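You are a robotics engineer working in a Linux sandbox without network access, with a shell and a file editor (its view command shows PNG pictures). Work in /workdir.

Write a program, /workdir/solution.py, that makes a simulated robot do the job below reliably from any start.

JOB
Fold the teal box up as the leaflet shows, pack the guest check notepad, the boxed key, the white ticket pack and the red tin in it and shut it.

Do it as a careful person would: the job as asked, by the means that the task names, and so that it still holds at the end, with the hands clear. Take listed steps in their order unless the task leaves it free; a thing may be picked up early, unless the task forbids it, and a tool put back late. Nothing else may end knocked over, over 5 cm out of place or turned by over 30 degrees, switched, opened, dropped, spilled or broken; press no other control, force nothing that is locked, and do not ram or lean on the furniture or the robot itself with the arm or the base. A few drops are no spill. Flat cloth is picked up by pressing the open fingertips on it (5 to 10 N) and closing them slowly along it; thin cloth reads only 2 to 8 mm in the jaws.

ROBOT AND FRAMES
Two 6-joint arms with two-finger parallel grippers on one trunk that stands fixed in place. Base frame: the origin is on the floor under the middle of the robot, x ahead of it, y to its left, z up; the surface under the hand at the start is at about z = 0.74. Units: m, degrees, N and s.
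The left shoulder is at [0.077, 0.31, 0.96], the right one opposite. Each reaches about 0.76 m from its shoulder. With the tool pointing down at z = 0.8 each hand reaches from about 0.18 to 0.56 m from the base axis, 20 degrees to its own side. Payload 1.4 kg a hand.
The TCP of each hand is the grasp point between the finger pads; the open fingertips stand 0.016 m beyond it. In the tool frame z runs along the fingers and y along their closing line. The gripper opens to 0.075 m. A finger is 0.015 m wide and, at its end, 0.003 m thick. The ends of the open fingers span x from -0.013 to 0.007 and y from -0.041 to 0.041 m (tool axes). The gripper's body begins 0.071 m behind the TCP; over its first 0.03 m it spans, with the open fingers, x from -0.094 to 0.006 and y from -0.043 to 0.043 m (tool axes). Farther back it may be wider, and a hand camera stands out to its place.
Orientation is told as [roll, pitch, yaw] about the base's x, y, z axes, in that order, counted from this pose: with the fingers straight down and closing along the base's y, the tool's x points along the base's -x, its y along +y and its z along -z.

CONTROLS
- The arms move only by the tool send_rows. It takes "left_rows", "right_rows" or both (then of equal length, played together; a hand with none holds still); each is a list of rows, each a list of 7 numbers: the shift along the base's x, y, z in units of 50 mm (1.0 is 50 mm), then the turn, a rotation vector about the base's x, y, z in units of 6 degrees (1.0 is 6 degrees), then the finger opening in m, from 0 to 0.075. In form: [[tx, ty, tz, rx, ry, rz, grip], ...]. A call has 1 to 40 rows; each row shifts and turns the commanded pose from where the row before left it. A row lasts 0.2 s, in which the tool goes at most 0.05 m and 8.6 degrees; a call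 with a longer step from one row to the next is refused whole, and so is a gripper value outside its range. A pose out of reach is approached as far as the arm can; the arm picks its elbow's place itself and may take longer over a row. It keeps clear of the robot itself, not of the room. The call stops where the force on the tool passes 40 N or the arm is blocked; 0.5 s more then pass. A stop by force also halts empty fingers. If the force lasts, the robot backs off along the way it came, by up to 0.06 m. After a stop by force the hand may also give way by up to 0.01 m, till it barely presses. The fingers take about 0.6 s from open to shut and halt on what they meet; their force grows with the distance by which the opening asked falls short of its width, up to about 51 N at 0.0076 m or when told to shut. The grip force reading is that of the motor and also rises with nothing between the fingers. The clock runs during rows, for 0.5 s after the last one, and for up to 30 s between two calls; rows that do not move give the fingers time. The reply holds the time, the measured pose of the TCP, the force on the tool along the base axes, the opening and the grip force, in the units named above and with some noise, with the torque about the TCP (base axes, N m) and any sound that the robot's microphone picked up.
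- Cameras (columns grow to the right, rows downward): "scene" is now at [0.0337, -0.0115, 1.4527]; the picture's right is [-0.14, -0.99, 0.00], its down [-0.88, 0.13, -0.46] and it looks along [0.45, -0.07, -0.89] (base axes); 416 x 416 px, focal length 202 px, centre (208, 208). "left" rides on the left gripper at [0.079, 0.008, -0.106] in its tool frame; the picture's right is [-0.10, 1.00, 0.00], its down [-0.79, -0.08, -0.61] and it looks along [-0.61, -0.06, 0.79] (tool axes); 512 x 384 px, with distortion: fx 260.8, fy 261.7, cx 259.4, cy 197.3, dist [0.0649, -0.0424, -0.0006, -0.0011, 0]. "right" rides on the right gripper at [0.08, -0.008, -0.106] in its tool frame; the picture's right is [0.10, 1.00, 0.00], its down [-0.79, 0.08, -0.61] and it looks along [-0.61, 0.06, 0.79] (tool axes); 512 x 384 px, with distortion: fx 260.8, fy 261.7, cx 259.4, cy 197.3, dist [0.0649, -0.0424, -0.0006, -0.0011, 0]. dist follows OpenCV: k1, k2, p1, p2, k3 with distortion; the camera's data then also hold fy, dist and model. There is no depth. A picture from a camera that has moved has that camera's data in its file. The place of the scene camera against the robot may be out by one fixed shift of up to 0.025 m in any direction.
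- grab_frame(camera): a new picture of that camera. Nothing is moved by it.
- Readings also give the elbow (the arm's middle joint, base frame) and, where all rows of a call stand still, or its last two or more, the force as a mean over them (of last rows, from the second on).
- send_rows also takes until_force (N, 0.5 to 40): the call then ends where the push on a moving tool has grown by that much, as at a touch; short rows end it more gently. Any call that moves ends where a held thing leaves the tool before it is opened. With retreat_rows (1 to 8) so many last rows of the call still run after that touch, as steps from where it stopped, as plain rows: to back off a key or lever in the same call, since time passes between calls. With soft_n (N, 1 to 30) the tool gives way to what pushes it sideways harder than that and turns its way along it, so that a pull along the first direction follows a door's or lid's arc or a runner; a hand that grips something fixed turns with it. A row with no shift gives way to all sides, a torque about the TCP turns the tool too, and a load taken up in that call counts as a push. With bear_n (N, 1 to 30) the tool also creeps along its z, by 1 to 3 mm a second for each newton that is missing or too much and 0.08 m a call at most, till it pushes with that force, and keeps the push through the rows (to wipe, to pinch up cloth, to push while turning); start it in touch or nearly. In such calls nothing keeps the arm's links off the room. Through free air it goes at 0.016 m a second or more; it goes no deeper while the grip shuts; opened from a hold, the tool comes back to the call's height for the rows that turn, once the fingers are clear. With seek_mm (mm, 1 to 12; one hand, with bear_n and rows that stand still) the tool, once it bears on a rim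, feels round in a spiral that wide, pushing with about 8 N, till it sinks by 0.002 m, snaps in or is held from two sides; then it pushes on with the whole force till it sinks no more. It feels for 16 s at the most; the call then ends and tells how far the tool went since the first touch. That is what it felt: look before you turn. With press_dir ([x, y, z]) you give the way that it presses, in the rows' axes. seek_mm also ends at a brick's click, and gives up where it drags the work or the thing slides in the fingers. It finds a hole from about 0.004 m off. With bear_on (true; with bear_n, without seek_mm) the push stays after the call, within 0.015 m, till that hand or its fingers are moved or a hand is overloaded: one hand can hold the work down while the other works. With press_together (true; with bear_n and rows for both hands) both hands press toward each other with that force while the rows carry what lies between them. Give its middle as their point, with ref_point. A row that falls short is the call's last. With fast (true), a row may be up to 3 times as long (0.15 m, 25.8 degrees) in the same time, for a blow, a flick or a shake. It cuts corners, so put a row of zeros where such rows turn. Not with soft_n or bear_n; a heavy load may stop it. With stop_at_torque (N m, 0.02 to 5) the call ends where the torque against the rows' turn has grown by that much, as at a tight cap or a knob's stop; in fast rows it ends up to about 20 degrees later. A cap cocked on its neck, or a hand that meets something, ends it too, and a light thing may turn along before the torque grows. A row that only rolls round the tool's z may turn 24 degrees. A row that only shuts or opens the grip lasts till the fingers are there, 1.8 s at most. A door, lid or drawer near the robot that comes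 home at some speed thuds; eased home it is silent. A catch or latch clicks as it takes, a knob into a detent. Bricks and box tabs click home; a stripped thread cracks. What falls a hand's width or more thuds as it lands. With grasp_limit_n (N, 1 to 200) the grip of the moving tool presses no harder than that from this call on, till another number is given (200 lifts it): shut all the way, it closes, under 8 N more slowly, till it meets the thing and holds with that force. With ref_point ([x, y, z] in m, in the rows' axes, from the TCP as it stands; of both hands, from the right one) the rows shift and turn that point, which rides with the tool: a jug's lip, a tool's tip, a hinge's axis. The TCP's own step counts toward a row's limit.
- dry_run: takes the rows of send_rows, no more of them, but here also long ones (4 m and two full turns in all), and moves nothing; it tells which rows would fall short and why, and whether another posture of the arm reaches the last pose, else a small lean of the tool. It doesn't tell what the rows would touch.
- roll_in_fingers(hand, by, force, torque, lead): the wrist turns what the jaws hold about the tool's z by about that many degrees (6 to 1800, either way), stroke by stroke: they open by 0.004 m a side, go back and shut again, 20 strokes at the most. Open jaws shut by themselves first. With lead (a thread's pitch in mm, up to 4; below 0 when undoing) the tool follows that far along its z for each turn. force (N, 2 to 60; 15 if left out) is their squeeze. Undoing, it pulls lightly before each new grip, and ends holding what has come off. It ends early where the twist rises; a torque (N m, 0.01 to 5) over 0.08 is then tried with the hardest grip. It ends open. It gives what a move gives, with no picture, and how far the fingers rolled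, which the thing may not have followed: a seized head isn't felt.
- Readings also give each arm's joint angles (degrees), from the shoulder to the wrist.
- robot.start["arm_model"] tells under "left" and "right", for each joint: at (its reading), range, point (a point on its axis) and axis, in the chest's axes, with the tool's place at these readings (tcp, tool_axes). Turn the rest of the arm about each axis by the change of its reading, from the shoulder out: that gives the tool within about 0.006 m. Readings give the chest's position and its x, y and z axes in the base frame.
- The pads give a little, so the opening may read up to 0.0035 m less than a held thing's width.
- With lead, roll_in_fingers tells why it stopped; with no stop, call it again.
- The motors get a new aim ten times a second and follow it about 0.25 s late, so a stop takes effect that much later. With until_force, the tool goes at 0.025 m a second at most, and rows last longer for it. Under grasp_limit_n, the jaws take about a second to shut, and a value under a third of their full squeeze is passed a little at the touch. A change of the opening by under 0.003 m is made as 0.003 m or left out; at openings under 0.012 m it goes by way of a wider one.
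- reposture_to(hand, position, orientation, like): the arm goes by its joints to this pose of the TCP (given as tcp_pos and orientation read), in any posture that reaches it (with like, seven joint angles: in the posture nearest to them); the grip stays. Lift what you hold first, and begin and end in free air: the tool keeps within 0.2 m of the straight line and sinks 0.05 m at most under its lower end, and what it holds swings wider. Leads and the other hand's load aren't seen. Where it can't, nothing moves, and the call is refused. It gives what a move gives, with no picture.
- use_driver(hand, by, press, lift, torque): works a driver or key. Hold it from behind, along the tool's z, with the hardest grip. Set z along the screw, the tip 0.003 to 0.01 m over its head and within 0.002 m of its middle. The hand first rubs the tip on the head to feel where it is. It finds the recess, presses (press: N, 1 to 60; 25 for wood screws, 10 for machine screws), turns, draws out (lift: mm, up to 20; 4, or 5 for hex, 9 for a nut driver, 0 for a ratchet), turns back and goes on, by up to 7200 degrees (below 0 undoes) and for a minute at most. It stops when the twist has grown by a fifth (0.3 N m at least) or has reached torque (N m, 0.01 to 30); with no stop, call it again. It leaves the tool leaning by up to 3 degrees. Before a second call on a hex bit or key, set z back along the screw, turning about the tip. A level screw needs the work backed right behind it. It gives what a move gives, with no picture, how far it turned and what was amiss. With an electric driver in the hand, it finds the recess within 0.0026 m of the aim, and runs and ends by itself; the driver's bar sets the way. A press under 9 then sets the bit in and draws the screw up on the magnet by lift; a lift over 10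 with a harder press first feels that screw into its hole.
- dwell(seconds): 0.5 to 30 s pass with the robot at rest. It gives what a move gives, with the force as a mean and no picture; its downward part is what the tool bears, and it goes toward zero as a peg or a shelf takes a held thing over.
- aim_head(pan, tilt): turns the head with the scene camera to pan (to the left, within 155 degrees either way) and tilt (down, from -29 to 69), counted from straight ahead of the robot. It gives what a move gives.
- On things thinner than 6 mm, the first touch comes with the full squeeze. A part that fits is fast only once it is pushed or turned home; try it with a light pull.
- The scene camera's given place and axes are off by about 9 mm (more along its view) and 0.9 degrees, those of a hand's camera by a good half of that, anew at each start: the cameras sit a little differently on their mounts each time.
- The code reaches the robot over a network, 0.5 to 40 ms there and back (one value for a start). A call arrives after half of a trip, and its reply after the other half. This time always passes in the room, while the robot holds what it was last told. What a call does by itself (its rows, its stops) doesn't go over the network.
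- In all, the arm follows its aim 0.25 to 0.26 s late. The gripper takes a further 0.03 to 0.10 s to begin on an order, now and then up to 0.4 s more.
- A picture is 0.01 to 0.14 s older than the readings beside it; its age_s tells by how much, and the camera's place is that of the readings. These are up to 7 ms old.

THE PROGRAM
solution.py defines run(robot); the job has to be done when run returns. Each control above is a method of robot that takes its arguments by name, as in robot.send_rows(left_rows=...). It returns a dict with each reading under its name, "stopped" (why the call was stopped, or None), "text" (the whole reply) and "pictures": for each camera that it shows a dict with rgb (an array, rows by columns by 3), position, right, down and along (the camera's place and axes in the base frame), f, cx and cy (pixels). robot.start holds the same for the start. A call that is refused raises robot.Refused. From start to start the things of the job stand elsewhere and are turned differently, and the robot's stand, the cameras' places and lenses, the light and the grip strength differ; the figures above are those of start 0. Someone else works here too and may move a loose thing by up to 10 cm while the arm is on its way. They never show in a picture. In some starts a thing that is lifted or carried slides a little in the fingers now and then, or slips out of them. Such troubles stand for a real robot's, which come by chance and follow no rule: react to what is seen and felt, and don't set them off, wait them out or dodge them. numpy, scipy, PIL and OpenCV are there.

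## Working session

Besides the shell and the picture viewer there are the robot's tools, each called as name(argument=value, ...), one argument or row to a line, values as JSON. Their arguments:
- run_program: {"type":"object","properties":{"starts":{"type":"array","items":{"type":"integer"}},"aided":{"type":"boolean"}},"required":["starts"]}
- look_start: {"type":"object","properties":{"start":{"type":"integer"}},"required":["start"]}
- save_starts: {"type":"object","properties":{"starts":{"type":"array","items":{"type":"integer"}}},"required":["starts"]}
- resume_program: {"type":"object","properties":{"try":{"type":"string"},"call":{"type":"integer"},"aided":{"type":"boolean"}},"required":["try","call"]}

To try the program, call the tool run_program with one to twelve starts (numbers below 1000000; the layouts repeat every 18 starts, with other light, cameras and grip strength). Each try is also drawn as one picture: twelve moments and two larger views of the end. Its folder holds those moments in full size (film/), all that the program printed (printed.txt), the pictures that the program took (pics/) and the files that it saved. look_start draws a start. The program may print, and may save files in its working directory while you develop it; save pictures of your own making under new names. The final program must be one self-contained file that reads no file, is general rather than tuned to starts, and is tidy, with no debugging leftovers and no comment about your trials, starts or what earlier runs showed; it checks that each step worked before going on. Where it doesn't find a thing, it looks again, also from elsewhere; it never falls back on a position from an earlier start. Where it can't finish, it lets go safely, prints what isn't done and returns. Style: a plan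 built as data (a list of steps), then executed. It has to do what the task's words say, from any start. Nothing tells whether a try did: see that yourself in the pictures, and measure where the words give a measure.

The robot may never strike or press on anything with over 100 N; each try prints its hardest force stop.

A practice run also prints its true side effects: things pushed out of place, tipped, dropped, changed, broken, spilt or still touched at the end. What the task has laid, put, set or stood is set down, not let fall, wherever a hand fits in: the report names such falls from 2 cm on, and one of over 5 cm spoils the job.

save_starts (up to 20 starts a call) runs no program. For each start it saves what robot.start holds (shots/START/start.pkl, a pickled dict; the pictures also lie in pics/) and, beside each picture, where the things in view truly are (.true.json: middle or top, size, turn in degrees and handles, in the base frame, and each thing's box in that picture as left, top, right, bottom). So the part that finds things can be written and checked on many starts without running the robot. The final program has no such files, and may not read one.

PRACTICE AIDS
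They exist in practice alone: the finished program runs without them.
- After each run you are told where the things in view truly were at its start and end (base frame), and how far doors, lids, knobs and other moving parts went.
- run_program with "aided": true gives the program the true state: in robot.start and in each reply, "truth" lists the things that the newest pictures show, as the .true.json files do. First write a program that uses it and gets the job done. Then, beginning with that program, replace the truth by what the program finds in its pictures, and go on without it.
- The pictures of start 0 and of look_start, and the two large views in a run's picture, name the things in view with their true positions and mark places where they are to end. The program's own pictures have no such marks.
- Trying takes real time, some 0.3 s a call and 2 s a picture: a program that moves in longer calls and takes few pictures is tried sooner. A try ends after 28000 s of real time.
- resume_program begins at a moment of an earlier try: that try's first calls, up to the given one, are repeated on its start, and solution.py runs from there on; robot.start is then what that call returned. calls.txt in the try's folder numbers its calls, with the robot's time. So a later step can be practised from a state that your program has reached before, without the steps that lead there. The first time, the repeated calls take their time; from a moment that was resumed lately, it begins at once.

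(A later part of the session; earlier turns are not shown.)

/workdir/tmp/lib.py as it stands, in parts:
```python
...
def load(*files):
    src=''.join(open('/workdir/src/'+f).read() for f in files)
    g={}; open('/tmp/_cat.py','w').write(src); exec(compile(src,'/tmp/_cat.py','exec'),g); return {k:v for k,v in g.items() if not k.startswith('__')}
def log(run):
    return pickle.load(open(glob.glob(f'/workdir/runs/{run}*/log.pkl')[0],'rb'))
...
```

```bash
cd /workdir && cat src/job.py src/dev.py src/e9.py tmp/lib.py tmp/show.py tmp/d1.py
```

```text
SPAN = {'side': WALL, 'wing': WING_X - LID_X, 'flap': FLAP_END - LID_END, 'top': TOP_Y - INNER_END, 'front': WALL}


def crease_frame(box, name, along=0.0):
    """Axes on a crease: x the way its panel points when flat, y along the crease, z off the panel it hangs on."""
    parent, point, axis, _ = PANELS[name]
    return box.frames[parent] @ frame(np.column_stack([np.cross(EZ, axis), -axis, EZ]), point + along * np.abs(axis))


def polar(radius, degrees):
    return radius * np.array([np.cos(np.radians(degrees)), np.sin(np.radians(degrees))])


class Stance:
    """A hand over a crease with its jaws closing across it. Places are (outward, up) from the crease;
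    side tells how far outward of the jaws' middle the fingertip lies that is meant."""

    def __init__(self, box, name, hand, along, slant, flip):
        self.name, self.hand, self.along, self.slant, self.flip = name, hand, along, slant, flip
        self.length = SPAN[name.rstrip('+-')]
        self.anchor(box)

    def anchor(self, box):
        self.K = crease_frame(box, self.name, self.along)

    def pose(self, lean, place, side=0.0):
        R = self.K[:3, :3] @ rot(EY, -lean) @ rot(EX, self.slant) @ axes(-EZ, self.flip * EY)
        return tip_pose(R, apply(self.K, [place[0], 0, place[1]]), self.flip * side)

    def pressing(self, force, lean, place, side=0.0):
        force = (0, -force) if np.isscalar(force) else force
        return loaded(self.hand, self.pose(lean, place, side), self.K[:3, :3] @ [force[0], 0, force[1]], self.flip * side)

    def tip(self, rig, side=0.0):
        return apply(inv(self.K) @ rig.pose(self.hand), [0, self.flip * side, TIP])[::2]


class Job:
    def __init__(self, rig):
        self.rig = rig
        self.box = None

    def obstacles(self, without=()):
        keep = [k for k, name in enumerate(NAMES) if name not in without]
        F = np.array([self.box.frames[n] for n in NAMES])[RIM_PANEL]
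        P = np.einsum('nij,nj->ni', F[:, :3, :3], RIM_POINT) + F[:, :3, 3]
        return P[np.isin(RIM_PANEL, keep) & (P[:, 2] > TABLE + .012)]

    def room(self, hand, poses, gap, obstacles):
        joints = min(joint_room(hand, T) for T in poses)
        if joints < 0:
            return joints - 100
        body = np.vstack(hand_parts(gap)[8:])
        return min(joints, *(1000 * min(hand_clearance(T, gap, obstacles), apply(T, body)[:, 2].min() - TABLE - .018) for T in poses))

    def choose(self, what, options):
        """options: (room, awkwardness, value)."""
        room, _, value = max(options, key=lambda o: min(o[0], 10) - o[1])
        print('  choose', what, round(room, 1), {k: v for k, v in vars(value).items() if k in ('hand', 'along', 'slant', 'flip')} if isinstance(value, Stance) else '')
        if room < 0:
            raise Failed(f'no hand gets at {what}')
        return value

    def observe(self, *cameras, unsure=None):
        views = [self.rig.look(camera) for camera in cameras]
        sigma = {**{n: 4 if abs(a) > 3 else .5 for n, a in self.box.angles.items()}, **(unsure or {})}
        box = self.box
        if 'scene' in cameras:
            box, _ = place_by_outline(views[cameras.index('scene')], box, range(-12, 13, 3), .05)
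        self.box, share, _ = fit_box(views, box, (.015, .015, .0015, .4, .4, 5), sigma, (20, 14, 10, 7, 5, 4, 3, 3))
        return share

    def stance_for(self, name, places, hands, lean):
        others = self.obstacles([n for n in NAMES if name in carried_by(n)])

        def options():
            for hand, along, slant, flip in itertools.product(hands, places, (0, -15, 15, -30, 30), (1, -1)):
                s = Stance(self.box, name, hand, along, slant, flip)
                poses = [s.pose(0, (.025, 0)), s.pose(30, (-.01, 0), -OPEN / 2), s.pose(0, (.025, .07))]
                tight = min(self.room(hand, poses, OPEN, others), self.room(hand, [s.pose(lean, polar(.035, 90 + lean))], .01, others))
                yield tight, abs(slant) / 5 + 10 * abs(along - places[0]), s

        return self.choose(name, options())

    def pry(self, s):
        """Bends a flat panel up a little: one fingertip holds the card down, the other lifts the panel by its cut edge."""
        rig, hand, inside = self.rig, s.hand, .010
        wide, shut = min(OPEN, s.length + inside + .010), s.length + inside
        place = (-inside, CARD / 2)
        rig.move({hand: [s.pose(-1, (-inside, .010), -wide / 2), s.pose(-1, (-inside, 0), -wide / 2)]}, grip={hand: wide}, step=.03, rest=1)
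        rig.move({hand: [s.pressing(22, -1, place, -wide / 2)]}, step=.02)
        rig.move({hand: [s.pressing(22, -1, place, -shut / 2)]}, grip={hand: 0}, grasp_limit_n=14, rest=4)
        gap = rig.gap(hand)
        place = (s.tip(rig, -gap / 2)[0], CARD / 2)
        self.trace(s, 'pinch', False)
        rig.move({hand: [s.pressing(22, lean, place, -gap / 2) for lean in (4, 9, 15)]})
        rig.move({hand: [s.pressing(22, lean, place, -gap / 2) for lean in (20, 25, 30)]}, grasp_limit_n=13)
        self.trace(s, 'leant')
        rig.move({hand: [s.pressing(force, lean, place, -OPEN / 2) for force, lean in ((10, 24), (5, 18), (2, 12), (0, 6), (0, 0))]}, grip={hand: OPEN})

    def climb(self, s, angle):
        """Shuts the jaws on a panel that stands up a little, rising with it till it is upright between them."""
        rig, hand = self.rig, s.hand
        depth = s.length * np.sin(np.radians(angle)) + .001
        gaps = np.array([s.length - .008, .036, .028, .021, .015, .009, 0])
        path = [s.pressing(6, 0, polar(s.length, np.degrees(np.arctan2(depth, gap))) - (0, depth), gap / 2) for gap in gaps]
        rig.move({hand: [s.pressing(5, -1, (-.010, CARD / 2), -OPEN / 2)]}, rest=1)
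        self.trace(s, 'back')
        rig.move({hand: path[:1]}, grip={hand: gaps[0]}, grasp_limit_n=200, rest=2)
        rig.move({hand: path[1:]}, grip={hand: gaps[1:]}, rest=1)
        self.trace(s, 'climbed', False)
        for limit in (45, 200):
            rig.move({}, grip={hand: 0}, grasp_limit_n=limit)
        self.trace(s, 'shut')
        return .0006 < rig.gap(hand) < .004

    def take_panel(self, s):
        """Ends with the panel upright between the jaws."""
        rig, hand = self.rig, s.hand
        rig.travel({hand: s.pose(0, (.022, .08))}, grip={hand: OPEN}, rest=2)
        self.observe(hand, 'scene')
        s.anchor(self.box)
        self.pry(s)
        self.pry(s)
        if not self.climb(s, 19):
            raise Failed('no grip')

    def fold_flap(self, name, places, most, hands=HANDS, lean=38):
        rig = self.rig
        s = self.stance_for(name, places, hands, lean)
        hand = s.hand
        self.take_panel(s)
        x, radius = s.tip(rig)
        s.K = s.K @ frame(None, [x, 0, 0])

        def bending(angle, force):
            beyond = np.radians(max(angle - 90 - lean, 0))
            gap = (s.length - radius) * np.sin(beyond) + CARD if beyond else 0
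            return s.pressing(force, min(angle - 90, lean), polar(radius, angle), gap / 2), gap

        path, gaps = zip(*(bending(a, 7) for a in np.r_[np.linspace(90, 90 + lean, 7)[1:], most]))
        rig.move({hand: path}, grip={hand: gaps}, rest=2)
        rig.call('dwell', seconds=8)
        self.trace(s, f'held r={radius:.3f}')
        rig.move({hand: [s.pose(a - 90, polar(radius + .002, a)) for a in np.linspace(90 + lean, 90, 7)] + [s.pose(0, (0, .11))]}, grip={hand: .03}, rest=2)
        self.box = self.box.bent({name: .635 * most - 6.3})
        self.observe(hand, 'scene', unsure={name: 8})

    def roll_front(self, hands):
        rig = self.rig
        s = self.stance_for('top', (0, -.015, .015, -.028, .028), hands, 0)
        hand = s.hand
        self.take_panel(s)
        radius = s.tip(rig)[1]
        s.name = 'front'
        s.anchor(self.box)

        def on_inner(front, whole):
            return polar(WALL, front) + polar(.0044, (front + whole) / 2) + polar(radius - .0044, whole)

        way = [(0, 97), (8, 104), (18, 111), (30, 118), (42, 124), (54, 129), (66, 133), (78, 135), (91, 135)]
        rig.move({hand: [s.pressing(polar(-3, f) + polar(f / 70, f + 90), w - 90, on_inner(f, w)) for f, w in way]}, rest=2)
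        rig.call('dwell', seconds=6)
        self.trace(s, f'raised r={radius:.3f}')
        gap = s.length - radius + .008
        for whole in (150, 180, 200, 220, 240, 255, 270):
            push = polar(.11 / radius, whole + 90) + (-1.5 * (whole < 230), 0)
            wide = gap if whole < 250 else .008
            rig.move({hand: [s.pressing(push, 45 if whole < 230 else 38, on_inner(91, whole) + polar(.002, whole - 90), wide / 2)]}, grip={hand: wide}, step=.01, rest=1)
            self.trace(s, f'rolled {whole}')
        for force in (6, 10, 14):
            rig.move({hand: [s.pressing((force, 0), 38, on_inner(90, 270) + (-.004, 0), .004)]}, step=.01, rest=1)
            self.trace(s, f'pushed {force}')
        rig.move({hand: [s.pose(38, (-.03, .02)), s.pose(20, (-.04, .11))]}, rest=1)
        self.box = self.box.bent({'front': 90, 'top': 90, 'inner': 90})
        self.observe(hand, 'scene')

    def shift_box(self, name, goal):
        """Takes the box by a standing wall and slides it."""
        rig = self.rig
        options = []
        for hand, flip in itertools.product(HANDS, (1, -1)):
            s = Stance(self.box, name, hand, 0, 0, flip)
            T = s.pose(0, (0, .03))
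            options.append((min(joint_room(hand, P) for P in (T, goal @ inv(self.box.T) @ T)), 0, s))
        s = self.choose('wall', options)
        hand, T = s.hand, s.pose(0, (0, .03))
        rig.travel({hand: T}, grip={hand: .035}, height=TABLE + .10)
        rig.move({}, grip={hand: 0}, grasp_limit_n=200, rest=2)
        rig.move({hand: [blend(self.box.T, goal, k) @ inv(self.box.T) @ T for k in np.linspace(0, 1, 5)[1:]]}, step=.015, turn=4, rest=2)
        self.box = self.box.at(goal)
        s.anchor(self.box)
        rig.move({}, grip={hand: .035}, rest=1)
        rig.move({hand: [s.pose(0, (0, .11))]}, rest=2)
        self.observe(hand, 'scene')

    def hold_down(self, hand, point):
        rig = self.rig
        point = apply(self.box.T, [*point, CARD])
        options = [(joint_room(hand, T), abs(pitch - 30) / 5 + abs(abs(spin) - 90) / 30, T) for pitch in (30, 20, 10, 0) for spin in (-90, -60, 60, 90)
                   for T in [tip_pose(leaning(hand, point, pitch, 0, spin), point)]]
        T = self.choose('hold', options)
        rig.travel({hand: shifted(T, .015 * EZ)}, grip={hand: 0}, height=TABLE + .10)
        rig.move({hand: [T, loaded(hand, T, -18 * EZ)]}, step=.02, rest=1)

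    def fold_ear(self, name, hand, most=140):
        rig = self.rig
        side = PANELS[name][0]

        def pose(angle, flip, up=0.0):
            K = crease_frame(self.box.bent({side: 88}), name, np.sign(PANELS[name][3][0, 0]) * (HX + .033 + up))
            out, top = K[:3, :3] @ rot(EY, -angle) @ EX, K[:3, 1] * np.sign(K[2, 1])
            return tip_pose(axes(-top, flip * out), K[:3, 3] + out * (.035 + .004 * flip))

        flip = self.choose(name, [(min(joint_room(hand, pose(a, f)) for a in np.linspace(0, most, 8)), 0, f) for f in (1, -1)])
        rig.travel({hand: pose(0, flip, .06)}, grip={hand: .035}, height=TABLE + .10, rest=2)
        self.observe(hand)
        start = self.box.angles[name]
        rig.move({hand: [pose(start, flip, .06), pose(start, flip)]}, step=.03, rest=1)
        rig.move({}, grip={hand: 0}, grasp_limit_n=200, rest=2)
        print('  ear gap', rig.gap(hand))
        rig.move({hand: [pose(a, flip) for a in np.linspace(start, most, 19)[1:]]}, turn=8.4, rest=1)
        rig.call('dwell', seconds=8)
        self.trace(Stance(self.box, side, hand, 0, 0, 1), 'ear held')
        rig.move({hand: [pose(a, flip) for a in np.linspace(most, 82, 9)[1:]]}, turn=8.4, rest=1)
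        rig.move({}, grip={hand: .025}, rest=1)
        rig.move({hand: [pose(82, flip, .07)]}, rest=2)
        self.box = self.box.bent({name: 82})
        self.observe(hand, unsure={name: 8})


import pickle, time, traceback, sys, copy
LOG = []
TRUE = {}
JOB = [None]
GRIP = {}
np.set_printoptions(precision=3, suppress=True, linewidth=200)
TN = {'front': 'front wall', 'top': 'wall top', 'inner': 'inner wall', 'back': 'back wall', 'lid': 'lid', 'flap': 'lid flap'}
for _n, _w in (('-', 'left'), ('+', 'right')):
    TN.update({'side' + _n: _w + ' side', 'wing' + _n: _w + ' lid wing', 'front ear' + _n: _w + ' front ear', 'back ear' + _n: _w + ' back ear'})
_call = Rig.call


def pack(v):
    if isinstance(v, Box):
        return ('BOX', v.T, v.angles)
    return copy.deepcopy(v)


def snapshot(rig):
    job = JOB[0]
    if LOG:
        LOG[-1]['after'] = dict(offsets=dict(rig.offsets), mounts=dict(rig.mounts), aim=copy.deepcopy(rig.aim), grip={**rig.grip, **GRIP}, true=dict(TRUE),
                                job={k: pack(v) for k, v in vars(job).items() if k != 'rig'} if job else {})


def _logged(self, control, **kw):
    snapshot(self)
    r = _call(self, control, **kw)
    for h in HANDS:
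        if h + '_rows' in kw and control == 'send_rows':
            GRIP[h] = kw[h + '_rows'][-1][6]
    if control == 'grab_frame':
        for t in r.get('truth') or []:
            TRUE[t['name']] = t
    rec = {k: v for k, v in r.items() if k not in ('pictures', 'truth')}
    if control == 'grab_frame':
        rec['pictures'] = {kw['camera']: r['pictures'][kw['camera']]}
        rec['truth'] = r.get('truth')
        rec['true'] = dict(TRUE)
    f = sys._getframe(1)
    stack = []
    while f and len(stack) < 6:
        stack.append(f.f_code.co_name)
        f = f.f_back
    rec.update(control=control, args=kw, aim={h: self.aim[h].copy() for h in HANDS}, offsets=dict(self.offsets), mounts=dict(self.mounts), stack=stack)
    LOG.append(rec)
    if control == 'send_rows' and (r['stopped'] or 'out of reach' in r['text']) and 'until_force' not in kw:
        print('  !', len(LOG), stack[1:4], (r['stopped'] or '')[:90], [l[:150] for l in r['text'].split('\n') if 'reach' in l or 'meet' in l])
    for l in r['text'].split('\n'):
        if control != 'grab_frame' and any(w in l.lower() for w in ('click', 'thud', 'sound', 'heard', 'crack')):
            print('  sound', len(LOG), l[:150])
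    return r


Rig.call = _logged


def true_box():
    b = TRUE['teal box']
    return Box(frame(rot(EZ, b['yaw']), [*b['centre'][:2], TABLE]), {n: TRUE.get('teal box ' + t, {}).get('now', 0.0) for n, t in TN.items()})


def run(robot):
    rig = Rig(robot)
    try:
        main(rig)
    except Exception:
        print(traceback.format_exc(limit=-2))
    finally:
        snapshot(rig)
        pickle.dump(LOG, open('log.pkl', 'wb'))


_observe = Job.observe


def _obs(self, *a, **kw):
    before = self.box
    share = _observe(self, *a, **kw)
    t = true_box()
    if not hasattr(self, 'shift'):
        self.shift = self.box.T @ inv(t.T)
    e = untwist(inv(self.shift @ t.T) @ self.box.T) * [1000, 1000, 1000, 57.3, 57.3, 57.3]
    print(f'  see #{len(LOG)}', self.box.T[:2, 3], round(yaw_of(self.box.T), 1), 'share', round(share, 2), 'err', e[[0, 1, 2, 5]].round().astype(int),
          ' '.join(f'{n}:{a:.0f}/{t.angles[n]:.0f}' for n, a in self.box.angles.items() if abs(a - t.angles[n]) > 3 or abs(before.angles[n] - t.angles[n]) > 2 or n in (kw.get('unsure') or ())))
    LOG[-1].update(guess=(before.T, before.angles), seen=(self.box.T, self.box.angles), observe=(a, kw), shift=self.shift)
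    if USE_TRUE_ANGLES:
        if abs(e[:2]).max() > 6:
            self.box = self.box.at(self.shift @ t.T)
        self.box = self.box.bent(t.angles)
    return share


def _trace(self, s, tag, look=True):
    rig, hand = self.rig, s.hand
    g = rig.gap(hand)
    tips = np.r_[s.tip(rig, -g / 2), s.tip(rig, g / 2)] * 1000
    F = s.K[:3, :3].T @ rig.force(hand)
    z = s.K[:3, :3].T @ rig.pose(hand)[:3, 2]
    if TRACE and look:
        rig.call('grab_frame', camera=hand)
    t = true_box()
    print(f'   #{len(LOG)}', s.name, tag, tips.round().astype(int), 'lean', round(np.degrees(np.arctan2(z[0], -z[2]))), 'gap', round(g * 1000, 1), rig.reply[hand + '_grip_force'], 'F', F.round().astype(int),
          *([' '.join(f'{n}:{a:.0f}' for n, a in t.angles.items() if abs(a - self.box.angles[n]) > 2), TRUE['teal box']['centre'][:2]] if TRACE and look else []))


USE_TRUE_ANGLES = True
TRACE = True
Job.observe = _obs
Job.trace = _trace


def begin(rig):
    job = JOB[0] = Job(rig)
    if RESUME:
        import base64
        r = pickle.loads(base64.b64decode(RESUME))
        rig.offsets, rig.mounts, rig.aim, rig.grip = r['offsets'], r['mounts'], r['aim'], r['grip']
        TRUE.update(r['true'])
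        vars(job).update({k: Box(*v[1:]) if isinstance(v, tuple) and len(v) == 3 and isinstance(v[0], str) else v for k, v in r['job'].items()})
        LOG.extend({'control': 'none', 'text': ''} for _ in range(r['n']))
    return job


def main(rig):
    job = begin(rig)
    job.roll_front(['right'])
import sys,pickle,glob,os
CORE=open('/workdir/src/ORDER').read().split()
def load(*files):
    src=''.join(open('/workdir/src/'+f).read() for f in files)
    g={}; open('/tmp/_cat.py','w').write(src); exec(compile(src,'/tmp/_cat.py','exec'),g); return {k:v for k,v in g.items() if not k.startswith('__')}
def log(run):
    return pickle.load(open(glob.glob(f'/workdir/runs/{run}*/log.pkl')[0],'rb'))
def replay(G,r,cal=None):
    """a Rig standing at a log record"""
    class R:
        start=r;Refused=KeyError
        def grab_frame(s,camera): return r
    rig=G['Rig'](R());c=cal or r
    rig.offsets=dict(c['offsets']);rig.mounts=dict(c['mounts'])
    return rig
def view_of(G,r,cal=None):
    return replay(G,r,cal).look(r['args']['camera'])
TN = {'front': 'front wall', 'top': 'wall top', 'inner': 'inner wall', 'back': 'back wall', 'lid': 'lid', 'flap': 'lid flap'}
for _n, _w in (('-', 'left'), ('+', 'right')):
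    TN.update({'side' + _n: _w + ' side', 'wing' + _n: _w + ' lid wing', 'front ear' + _n: _w + ' front ear', 'back ear' + _n: _w + ' back ear'})
def tbox(G,r):
    T=r['true'];b=T['teal box']
    return G['Box'](G['frame'](G['rot'](G['EZ'],b['yaw']),[*b['centre'][:2],.74]),{n:T.get('teal box '+t,{}).get('now',0.) for n,t in TN.items()})
def draw(G,v,box,sc=1.0,label=''):
    import cv2,numpy as np
    im=cv2.resize(v.rgb,None,fx=sc,fy=sc,interpolation=cv2.INTER_CUBIC)
    k,P,uv,out=G['rim_in_view'](v,box)
    if len(k):
        o,f=G['rim_offsets'](v,k,uv,out,3)
        for p,a,b in zip(uv,o,f): cv2.circle(im,tuple(int(x) for x in((p+.5)*sc-.5)*4),int(4*max(sc*.7,1)),(255,255,0) if b and abs(a)<1.2 else (255,0,0),-1,shift=2)
    cv2.putText(im,label,(3,14),0,.5,(255,0,255),2)
    return im
def sheet(ims,cols,out='/workdir/tmp/a.png'):
    import cv2,numpy as np
    H=max(i.shape[0] for i in ims);W=max(i.shape[1] for i in ims)
    ims=[cv2.copyMakeBorder(i,0,H-i.shape[0],0,W-i.shape[1],0) for i in ims]
    while len(ims)%cols: ims.append(ims[0]*0)
    cv2.imwrite(out,np.vstack([np.hstack(ims[i:i+cols]) for i in range(0,len(ims),cols)])[...,::-1])
import sys; sys.path.insert(0,'tmp')
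from lib import *
import cv2,numpy as np
L=log(sys.argv[1]); sc=float(sys.argv[2]); ims=[]
for a in sys.argv[3:]:
    r=L[int(a)-1]; im=np.ascontiguousarray(list(r['pictures'].values())[0]['rgb'])
    im=cv2.resize(im,None,fx=sc,fy=sc,interpolation=cv2.INTER_AREA if sc<1 else cv2.INTER_CUBIC); cv2.putText(im,a,(3,14),0,.5,(255,0,255),2); ims.append(im)
sheet(ims,min(len(ims),max(1,int(1560//(512*sc)))))
import sys; sys.path.insert(0,'tmp')
from lib import *
G=load(*CORE); globals().update(G)
np.set_printoptions(precision=1,suppress=True,linewidth=200)
L=log(sys.argv[1])
for i in range(int(sys.argv[2]),int(sys.argv[3])):
    r=L[i-1]
    if r['control']!='send_rows': continue
    rig=replay(G,r); h='right'
    nxt=L[i]['aim'][h] if i<len(L) else r['aim'][h]
    q=inverse(h,rig.read_pose(h))[0]; qa=inverse(h,nxt)[0]
    T=rig.pose(h); g=rig.gap(h)
    print(i,round(r['clock'],1),'tips',(apply(T,[[0,-g/2,TIP],[0,g/2,TIP]])*1000).ravel(),'gap',round(g*1000,1),r[h+'_grip_force'],'F',rig.force(h),'dq',qa-q, 'q',q.round())
```

```bash
cd /workdir && ls runs/021_start0 runs/021_start0/film | head -50; cat runs/021_start0/printed.txt; ls start0/pics; ls; python3 -c "
import json;d=json.load(open('shots/0/pics/000_scene.true.json'));print(json.dumps(d)[:6000])"
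```

```text
runs/021_start0:
calls.txt
film
film.png
log.pkl
pics
printed.txt
solution.py

runs/021_start0/film:
00_119s.png
01_133s.png
02_145s.png
03_170s.png
04_195s.png
05_207s.png
06_234s.png
07_248s.png
08_281s.png
09_296s.png
10_313s.png
11_328s.png
  choose top 9.6 {'hand': 'right', 'along': -0.028, 'slant': 0, 'flip': -1}
  see #141 [ 0.395 -0.291] -2.3 share 0.75 err [1 0 1 0] side+:89/86
   #144 top pinch [-9 -1 58 -3] lean -1 gap 67.3 14.5 F [ 0 -1 20]
   #147 top leant [-2  0 46 27] lean 30 gap 55.8 5.2 F [ 3  0 17] top:13 inner:23 front ear+:69 [0.391, -0.289]
   #151 top pinch [-9 -2 58 -3] lean -1 gap 67.0 15.0 F [ 0 -1 19]
   #154 top leant [-4  0 45 28] lean 30 gap 56.7 5.2 F [ 1  3 19] top:12 inner:30 front ear+:66 [0.391, -0.289]
   #157 top back [-8  0 67  0] lean 0 gap 75.0 0.0 F [-1  0  4] inner:9 front ear+:66 [0.391, -0.289]
   #159 top climbed [ 2 44  3 44] lean 0 gap 0.9 50.8 F [0 2 9]
   #162 top shut [ 2 44  3 44] lean 0 gap 0.9 51.4 F [1 2 9] top:6 inner:84 front ear+:67 [0.391, -0.289]
   #165 front raised r=0.044 [-27  88 -26  89] lean 46 gap 0.9 50.6 F [2 0 3] front:81 top:4 inner:52 side-:82 front ear-:88 front ear+:87 [0.391, -0.289]
   #167 front rolled 150 [-60  60 -44  75] lean 43 gap 22.0 0.3 F [ 1 -1  2] front:88 top:6 inner:69 side-:82 front ear-:89 front ear+:97 [0.391, -0.289]
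   #169 front rolled 180 [-63  53 -48  69] lean 45 gap 22.3 1.7 F [ 0 -3  8] front:91 top:6 inner:72 side-:82 front ear-:91 front ear+:102 [0.391, -0.289]
   #171 front rolled 200 [-60  50 -45  66] lean 46 gap 22.3 1.8 F [-3  0  8] front:89 top:6 inner:76 side-:82 front ear-:90 front ear+:101 [0.391, -0.289]
   #173 front rolled 220 [-49  49 -35  66] lean 49 gap 22.6 3.0 F [-4 -2 12] front:81 top:6 inner:82 side-:82 front ear-:88 front ear+:90 [0.391, -0.289]
   #175 front rolled 240 [-29  46 -13  62] lean 45 gap 22.6 2.7 F [-5 -1 13] front:77 top:8 inner:85 side-:82 front ear-:87 front ear+:87 [0.391, -0.289]
  ! 176 ['roll_front', 'main', 'run'] stopped in row 3 (right hand): the held thing left the tool; the commanded pose is now the []
   #177 front rolled 255 [15 57 20 63] lean 50 gap 7.1 0.2 F [0 0 2] front:45 top:8 inner:89 side-:82 side+:82 front ear+:80 [0.392, -0.289]
   #179 front rolled 270 [17 39 22 45] lean 47 gap 7.7 4.9 F [4 1 9] front:32 top:11 inner:107 front ear+:80 [0.391, -0.289]
   #181 front pushed 6 [19 38 24 44] lean 47 gap 7.4 2.7 F [3 0 7] front:29 top:11 inner:109 front ear+:80 [0.391, -0.288]
   #183 front pushed 10 [23 34 28 39] lean 48 gap 7.1 2.5 F [0 3 1] front:24 top:11 inner:117 [0.391, -0.288]
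   #185 front pushed 14 [29 34 34 39] lean 49 gap 7.1 0.7 F [1 0 2] front:19 top:9 inner:114 [0.388, -0.288]
  see #188 [ 0.398 -0.245] -2.8 share 0.46 err [ 3 -1  1  0] front:90/60 top:90/1 inner:90/54 back:-1/4 side-:81/83 front ear-:81/84 front ear+:82/85
000_left.json
000_left.png
000_right.json
000_right.png
000_scene.json
000_scene.png
__pycache__
build.sh
pics
runs
shots
solution.py
src
start0
tmp
{"time_s": 0.0, "things": [{"name": "teal box", "centre": [0.442, -0.293, 0.741], "size": [0.202, 0.149, 0.002], "yaw": -3.0, "tilt": 0, "foot_top_z": [0.74, 0.742], "box": [240, 173, 284, 216]}, {"name": "guest check notepad", "centre": [0.525, 0.176, 0.748], "size": [0.054, 0.108, 0.016], "yaw": 109.0, "tilt": 0, "foot_top_z": [0.74, 0.756], "box": [134, 173, 156, 200]}, {"name": "teal box inside", "top": [0.442, -0.292, 0.742], "size": [0.176, 0.116], "yaw": -3.0}, {"name": "boxed key", "centre": [0.41, 0.143, 0.748], "size": [0.146, 0.038, 0.016], "yaw": -101.0, "tilt": 0, "foot_top_z": [0.74, 0.756], "box": [133, 203, 172, 216]}, {"name": "white ticket pack", "centre": [0.635, 0.149, 0.748], "size": [0.032, 0.064, 0.016], "yaw": 20.0, "tilt": 0, "foot_top_z": [0.74, 0.756], "box": [143, 158, 160, 171]}, {"name": "red tin", "centre": [0.408, 0.257, 0.748], "size": [0.04, 0.04, 0.016], "yaw": 173.0, "tilt": 0, "foot_top_z": [0.74, 0.756], "box": [117, 208, 129, 219]}, {"name": "teal box left back ear", "centre": [0.318, -0.186, 0.741], "handles": [[0.33, -0.164, 0.741]], "moves": "turns", "axis": [1.0, -0.05, 0.0], "pivot": [0.316, -0.215, 0.741], "now": 0.0, "shut_open": [90.0, 0.0], "box": [232, 216, 249, 229]}, {"name": "teal box left lid wing", "centre": [0.332, -0.084, 0.741], "handles": [[0.314, -0.069, 0.741]], "moves": "turns", "axis": [0.05, 1.0, 0.0], "pivot":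 [0.354, -0.088, 0.741], "now": 0.0, "shut_open": [90.0, 0.0], "box": [197, 216, 231, 229]}, {"name": "teal box left side", "centre": [0.313, -0.288, 0.741], "moves": "turns", "axis": [0.05, 1.0, 0.0], "pivot": [0.341, -0.289, 0.741], "now": 0.0, "shut_open": [90.0, 0.0], "box": [247, 213, 287, 229]}, {"name": "teal box back wall", "centre": [0.446, -0.191, 0.741], "moves": "turns", "axis": [1.0, -0.05, 0.0], "pivot": [0.445, -0.219, 0.741], "now": -0.0, "shut_open": [90.0, 0.0], "box": [226, 174, 246, 216]}, {"name": "teal box lid", "centre": [0.451, -0.093, 0.741], "moves": "turns", "axis": [1.0, -0.05, 0.0], "pivot": [0.448, -0.164, 0.741], "now": 0.0, "shut_open": [90.0, 0.0], "box": [193, 175, 232, 218]}, {"name": "teal box left front ear", "centre": [0.309, -0.389, 0.741], "handles": [[0.319, -0.412, 0.741]], "moves": "turns", "axis": [-1.0, 0.05, 0.0], "pivot": [0.31, -0.36, 0.741], "now": -0.0, "shut_open": [90.0, 0.0], "box": [284, 212, 302, 225]}, {"name": "teal box lid flap", "centre": [0.455, 0.001, 0.741], "handles": [[0.456, 0.018, 0.741]], "moves": "turns", "axis": [1.0, -0.05, 0.0], "pivot": [0.454, -0.022, 0.741], "now": -0.0, "shut_open": [90.0, 0.0], "box": [182, 178, 195, 217]}, {"name": "teal box front wall", "centre": [0.437, -0.396, 0.741], "moves": "turns", "axis": [-1.0, 0.05, 0.0], "pivot": [0.438, -0.368, 0.741], "now": -0.0, "shut_open": [90.0, 0.0], "box": [282, 177, 298, 213]}, {"name": "teal box right back ear", "centre": [0.575, -0.198, 0.741], "handles": [[0.571, -0.175, 0.741]], "moves": "turns", "axis": [1.0, -0.05, 0.0], "pivot": [0.574, -0.227, 0.741], "now": 0.0, "shut_open": [90.0, 0.0], "box": [224, 164, 231, 174]}, {"name": "teal box right lid wing", "centre": [0.57, -0.095, 0.741], "handles": [[0.589, -0.082, 0.741]], "moves": "turns",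 "axis": [-0.05, -1.0, 0.0], "pivot": [0.548, -0.097, 0.741], "now": 0.0, "shut_open": [90.0, 0.0], "box": [194, 167, 225, 177]}]}
```

View /workdir/start0/pics/000_scene.png

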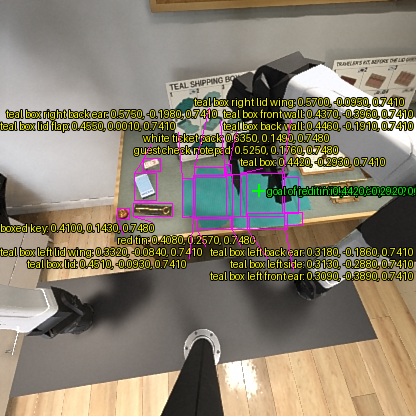

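```bash
cd /workdir && python3 - <<'P'
import sys; sys.path.insert(0,'tmp')
from lib import *
L=log('021')
for n in (162,165,169,171,183):
    r=L[n-1]
    print(n)
    for k in ('teal box front wall','teal box wall top','teal box inner wall','teal box left front ear','teal box right front ear'):
        print('  ',r['true'].get(k))
P
python3 tmp/show.py 021 1.0 162 165 167 169 171 173
```

```text
162
   {'name': 'teal box front wall', 'centre': [0.388, -0.391, 0.741], 'moves': 'turns', 'axis': [-1.0, 0.04, 0.0], 'pivot': [0.389, -0.363, 0.741], 'now': 0.0, 'shut_open': [90.0, 0.0]}
   {'name': 'teal box wall top', 'centre': [0.387, -0.421, 0.741], 'moves': 'turns', 'axis': [-1.0, 0.04, 0.0], 'pivot': [0.387, -0.418, 0.741], 'now': 6.2, 'shut_open': [90.0, 0.0]}
   {'name': 'teal box inner wall', 'centre': [0.386, -0.423, 0.769], 'handles': [[0.386, -0.423, 0.788]], 'moves': 'turns', 'axis': [-1.0, 0.04, 0.0], 'pivot': [0.386, -0.423, 0.741], 'now': 84.1, 'shut_open': [90.0, 0.0]}
   {'name': 'teal box left front ear', 'centre': [0.314, -0.362, 0.771], 'handles': [[0.337, -0.367, 0.761]], 'moves': 'turns', 'axis': [-0.09, 0.0, 1.0], 'pivot': [0.285, -0.357, 0.769], 'now': 81.5, 'shut_open': [90.0, 0.0]}
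   {'name': 'teal box right front ear', 'centre': [0.465, -0.375, 0.77], 'handles': [[0.443, -0.383, 0.768]], 'moves': 'turns', 'axis': [-0.08, 0.01, -1.0], 'pivot': [0.492, -0.365, 0.769], 'now': 66.6, 'shut_open': [90.0, 0.0]}
165
   {'name': 'teal box front wall', 'centre': [0.388, -0.368, 0.768], 'moves': 'turns', 'axis': [-1.0, 0.04, 0.0], 'pivot': [0.389, -0.363, 0.741], 'now': 80.6, 'shut_open': [90.0, 0.0]}
   {'name': 'teal box wall top', 'centre': [0.388, -0.372, 0.798], 'moves': 'turns', 'axis': [-1.0, 0.04, 0.0], 'pivot': [0.388, -0.372, 0.795], 'now': 4.3, 'shut_open': [90.0, 0.0]}
   {'name': 'teal box inner wall', 'centre': [0.389, -0.353, 0.819], 'handles': [[0.39, -0.339, 0.832]], 'moves': 'turns', 'axis': [-1.0, 0.04, 0.0], 'pivot': [0.388, -0.373, 0.8], 'now': 52.2, 'shut_open': [90.0, 0.0]}
   {'name': 'teal box left front ear', 'centre': [0.313, -0.359, 0.772], 'handles': [[0.337, -0.361, 0.764]], 'moves': 'turns', 'axis': [-0.14, 0.0, 0.99], 'pivot': [0.284, -0.357, 0.769], 'now': 87.9, 'shut_open': [90.0, 0.0]}
   {'name': 'teal box right front ear', 'centre': [0.468, -0.365, 0.775], 'handles': [[0.445, -0.366, 0.776]], 'moves': 'turns', 'axis': [-0.25, 0.01, -0.97], 'pivot': [0.497, -0.365, 0.768], 'now': 86.9, 'shut_open': [90.0, 0.0]}
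169
   {'name': 'teal box front wall', 'centre': [0.389, -0.363, 0.769], 'moves': 'turns', 'axis': [-1.0, 0.04, 0.0], 'pivot': [0.389, -0.363, 0.741], 'now': 90.6, 'shut_open': [90.0, 0.0]}
   {'name': 'teal box wall top', 'centre': [0.389, -0.362, 0.798], 'moves': 'turns', 'axis': [-1.0, 0.04, 0.0], 'pivot': [0.389, -0.363, 0.796], 'now': 5.8, 'shut_open': [90.0, 0.0]}
   {'name': 'teal box inner wall', 'centre': [0.39, -0.336, 0.806], 'handles': [[0.39, -0.317, 0.81]], 'moves': 'turns', 'axis': [-1.0, 0.04, 0.0], 'pivot': [0.389, -0.362, 0.801], 'now': 72.2, 'shut_open': [90.0, 0.0]}
   {'name': 'teal box left front ear', 'centre': [0.313, -0.358, 0.772], 'handles': [[0.337, -0.358, 0.764]], 'moves': 'turns', 'axis': [-0.14, 0.0, 0.99], 'pivot': [0.284, -0.357, 0.769], 'now': 90.9, 'shut_open': [90.0, 0.0]}
   {'name': 'teal box right front ear', 'centre': [0.468, -0.357, 0.774], 'handles': [[0.445, -0.352, 0.774]], 'moves': 'turns', 'axis': [-0.22, 0.01, -0.98], 'pivot': [0.496, -0.365, 0.768], 'now': 102.3, 'shut_open': [90.0, 0.0]}
171
   {'name': 'teal box front wall', 'centre': [0.389, -0.364, 0.769], 'moves': 'turns', 'axis': [-1.0, 0.04, 0.0], 'pivot': [0.389, -0.363, 0.741], 'now': 89.3, 'shut_open': [90.0, 0.0]}
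   {'name': 'teal box wall top', 'centre': [0.389, -0.364, 0.798], 'moves': 'turns', 'axis': [-1.0, 0.04, 0.0], 'pivot': [0.389, -0.364, 0.796], 'now': 5.9, 'shut_open': [90.0, 0.0]}
   {'name': 'teal box inner wall', 'centre': [0.39, -0.337, 0.805], 'handles': [[0.39, -0.318, 0.808]], 'moves': 'turns', 'axis': [-1.0, 0.04, 0.0], 'pivot': [0.389, -0.363, 0.801], 'now': 75.8, 'shut_open': [90.0, 0.0]}
   {'name': 'teal box left front ear', 'centre': [0.313, -0.358, 0.772], 'handles': [[0.337, -0.359, 0.764]], 'moves': 'turns', 'axis': [-0.14, 0.0, 0.99], 'pivot': [0.284, -0.357, 0.769], 'now': 89.5, 'shut_open': [90.0, 0.0]}
   {'name': 'teal box right front ear', 'centre': [0.467, -0.358, 0.774], 'handles': [[0.445, -0.353, 0.774]], 'moves': 'turns', 'axis': [-0.2, 0.01, -0.98], 'pivot': [0.495, -0.365, 0.768], 'now': 101.2, 'shut_open': [90.0, 0.0]}
183
   {'name': 'teal box front wall', 'centre': [0.387, -0.388, 0.752], 'moves': 'turns', 'axis': [-1.0, 0.04, 0.0], 'pivot': [0.388, -0.363, 0.741], 'now': 24.0, 'shut_open': [90.0, 0.0]}
   {'name': 'teal box wall top', 'centre': [0.386, -0.415, 0.765], 'moves': 'turns', 'axis': [-1.0, 0.04, 0.0], 'pivot': [0.386, -0.413, 0.763], 'now': 10.6, 'shut_open': [90.0, 0.0]}
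   {'name': 'teal box inner wall', 'centre': [0.386, -0.393, 0.779], 'handles': [[0.387, -0.376, 0.788]], 'moves': 'turns', 'axis': [-1.0, 0.04, 0.0], 'pivot': [0.385, -0.417, 0.766], 'now': 116.9, 'shut_open': [90.0, 0.0]}
   {'name': 'teal box left front ear', 'centre': [0.314, -0.361, 0.77], 'handles': [[0.337, -0.365, 0.761]], 'moves': 'turns', 'axis': [-0.07, 0.0, 1.0], 'pivot': [0.285, -0.356, 0.769], 'now': 82.9, 'shut_open': [90.0, 0.0]}
   {'name': 'teal box right front ear', 'centre': [0.461, -0.367, 0.77], 'handles': [[0.438, -0.369, 0.767]], 'moves': 'turns', 'axis': [-0.07, 0.01, -1.0], 'pivot': [0.491, -0.365, 0.769], 'now': 82.9, 'shut_open': [90.0, 0.0]}
```

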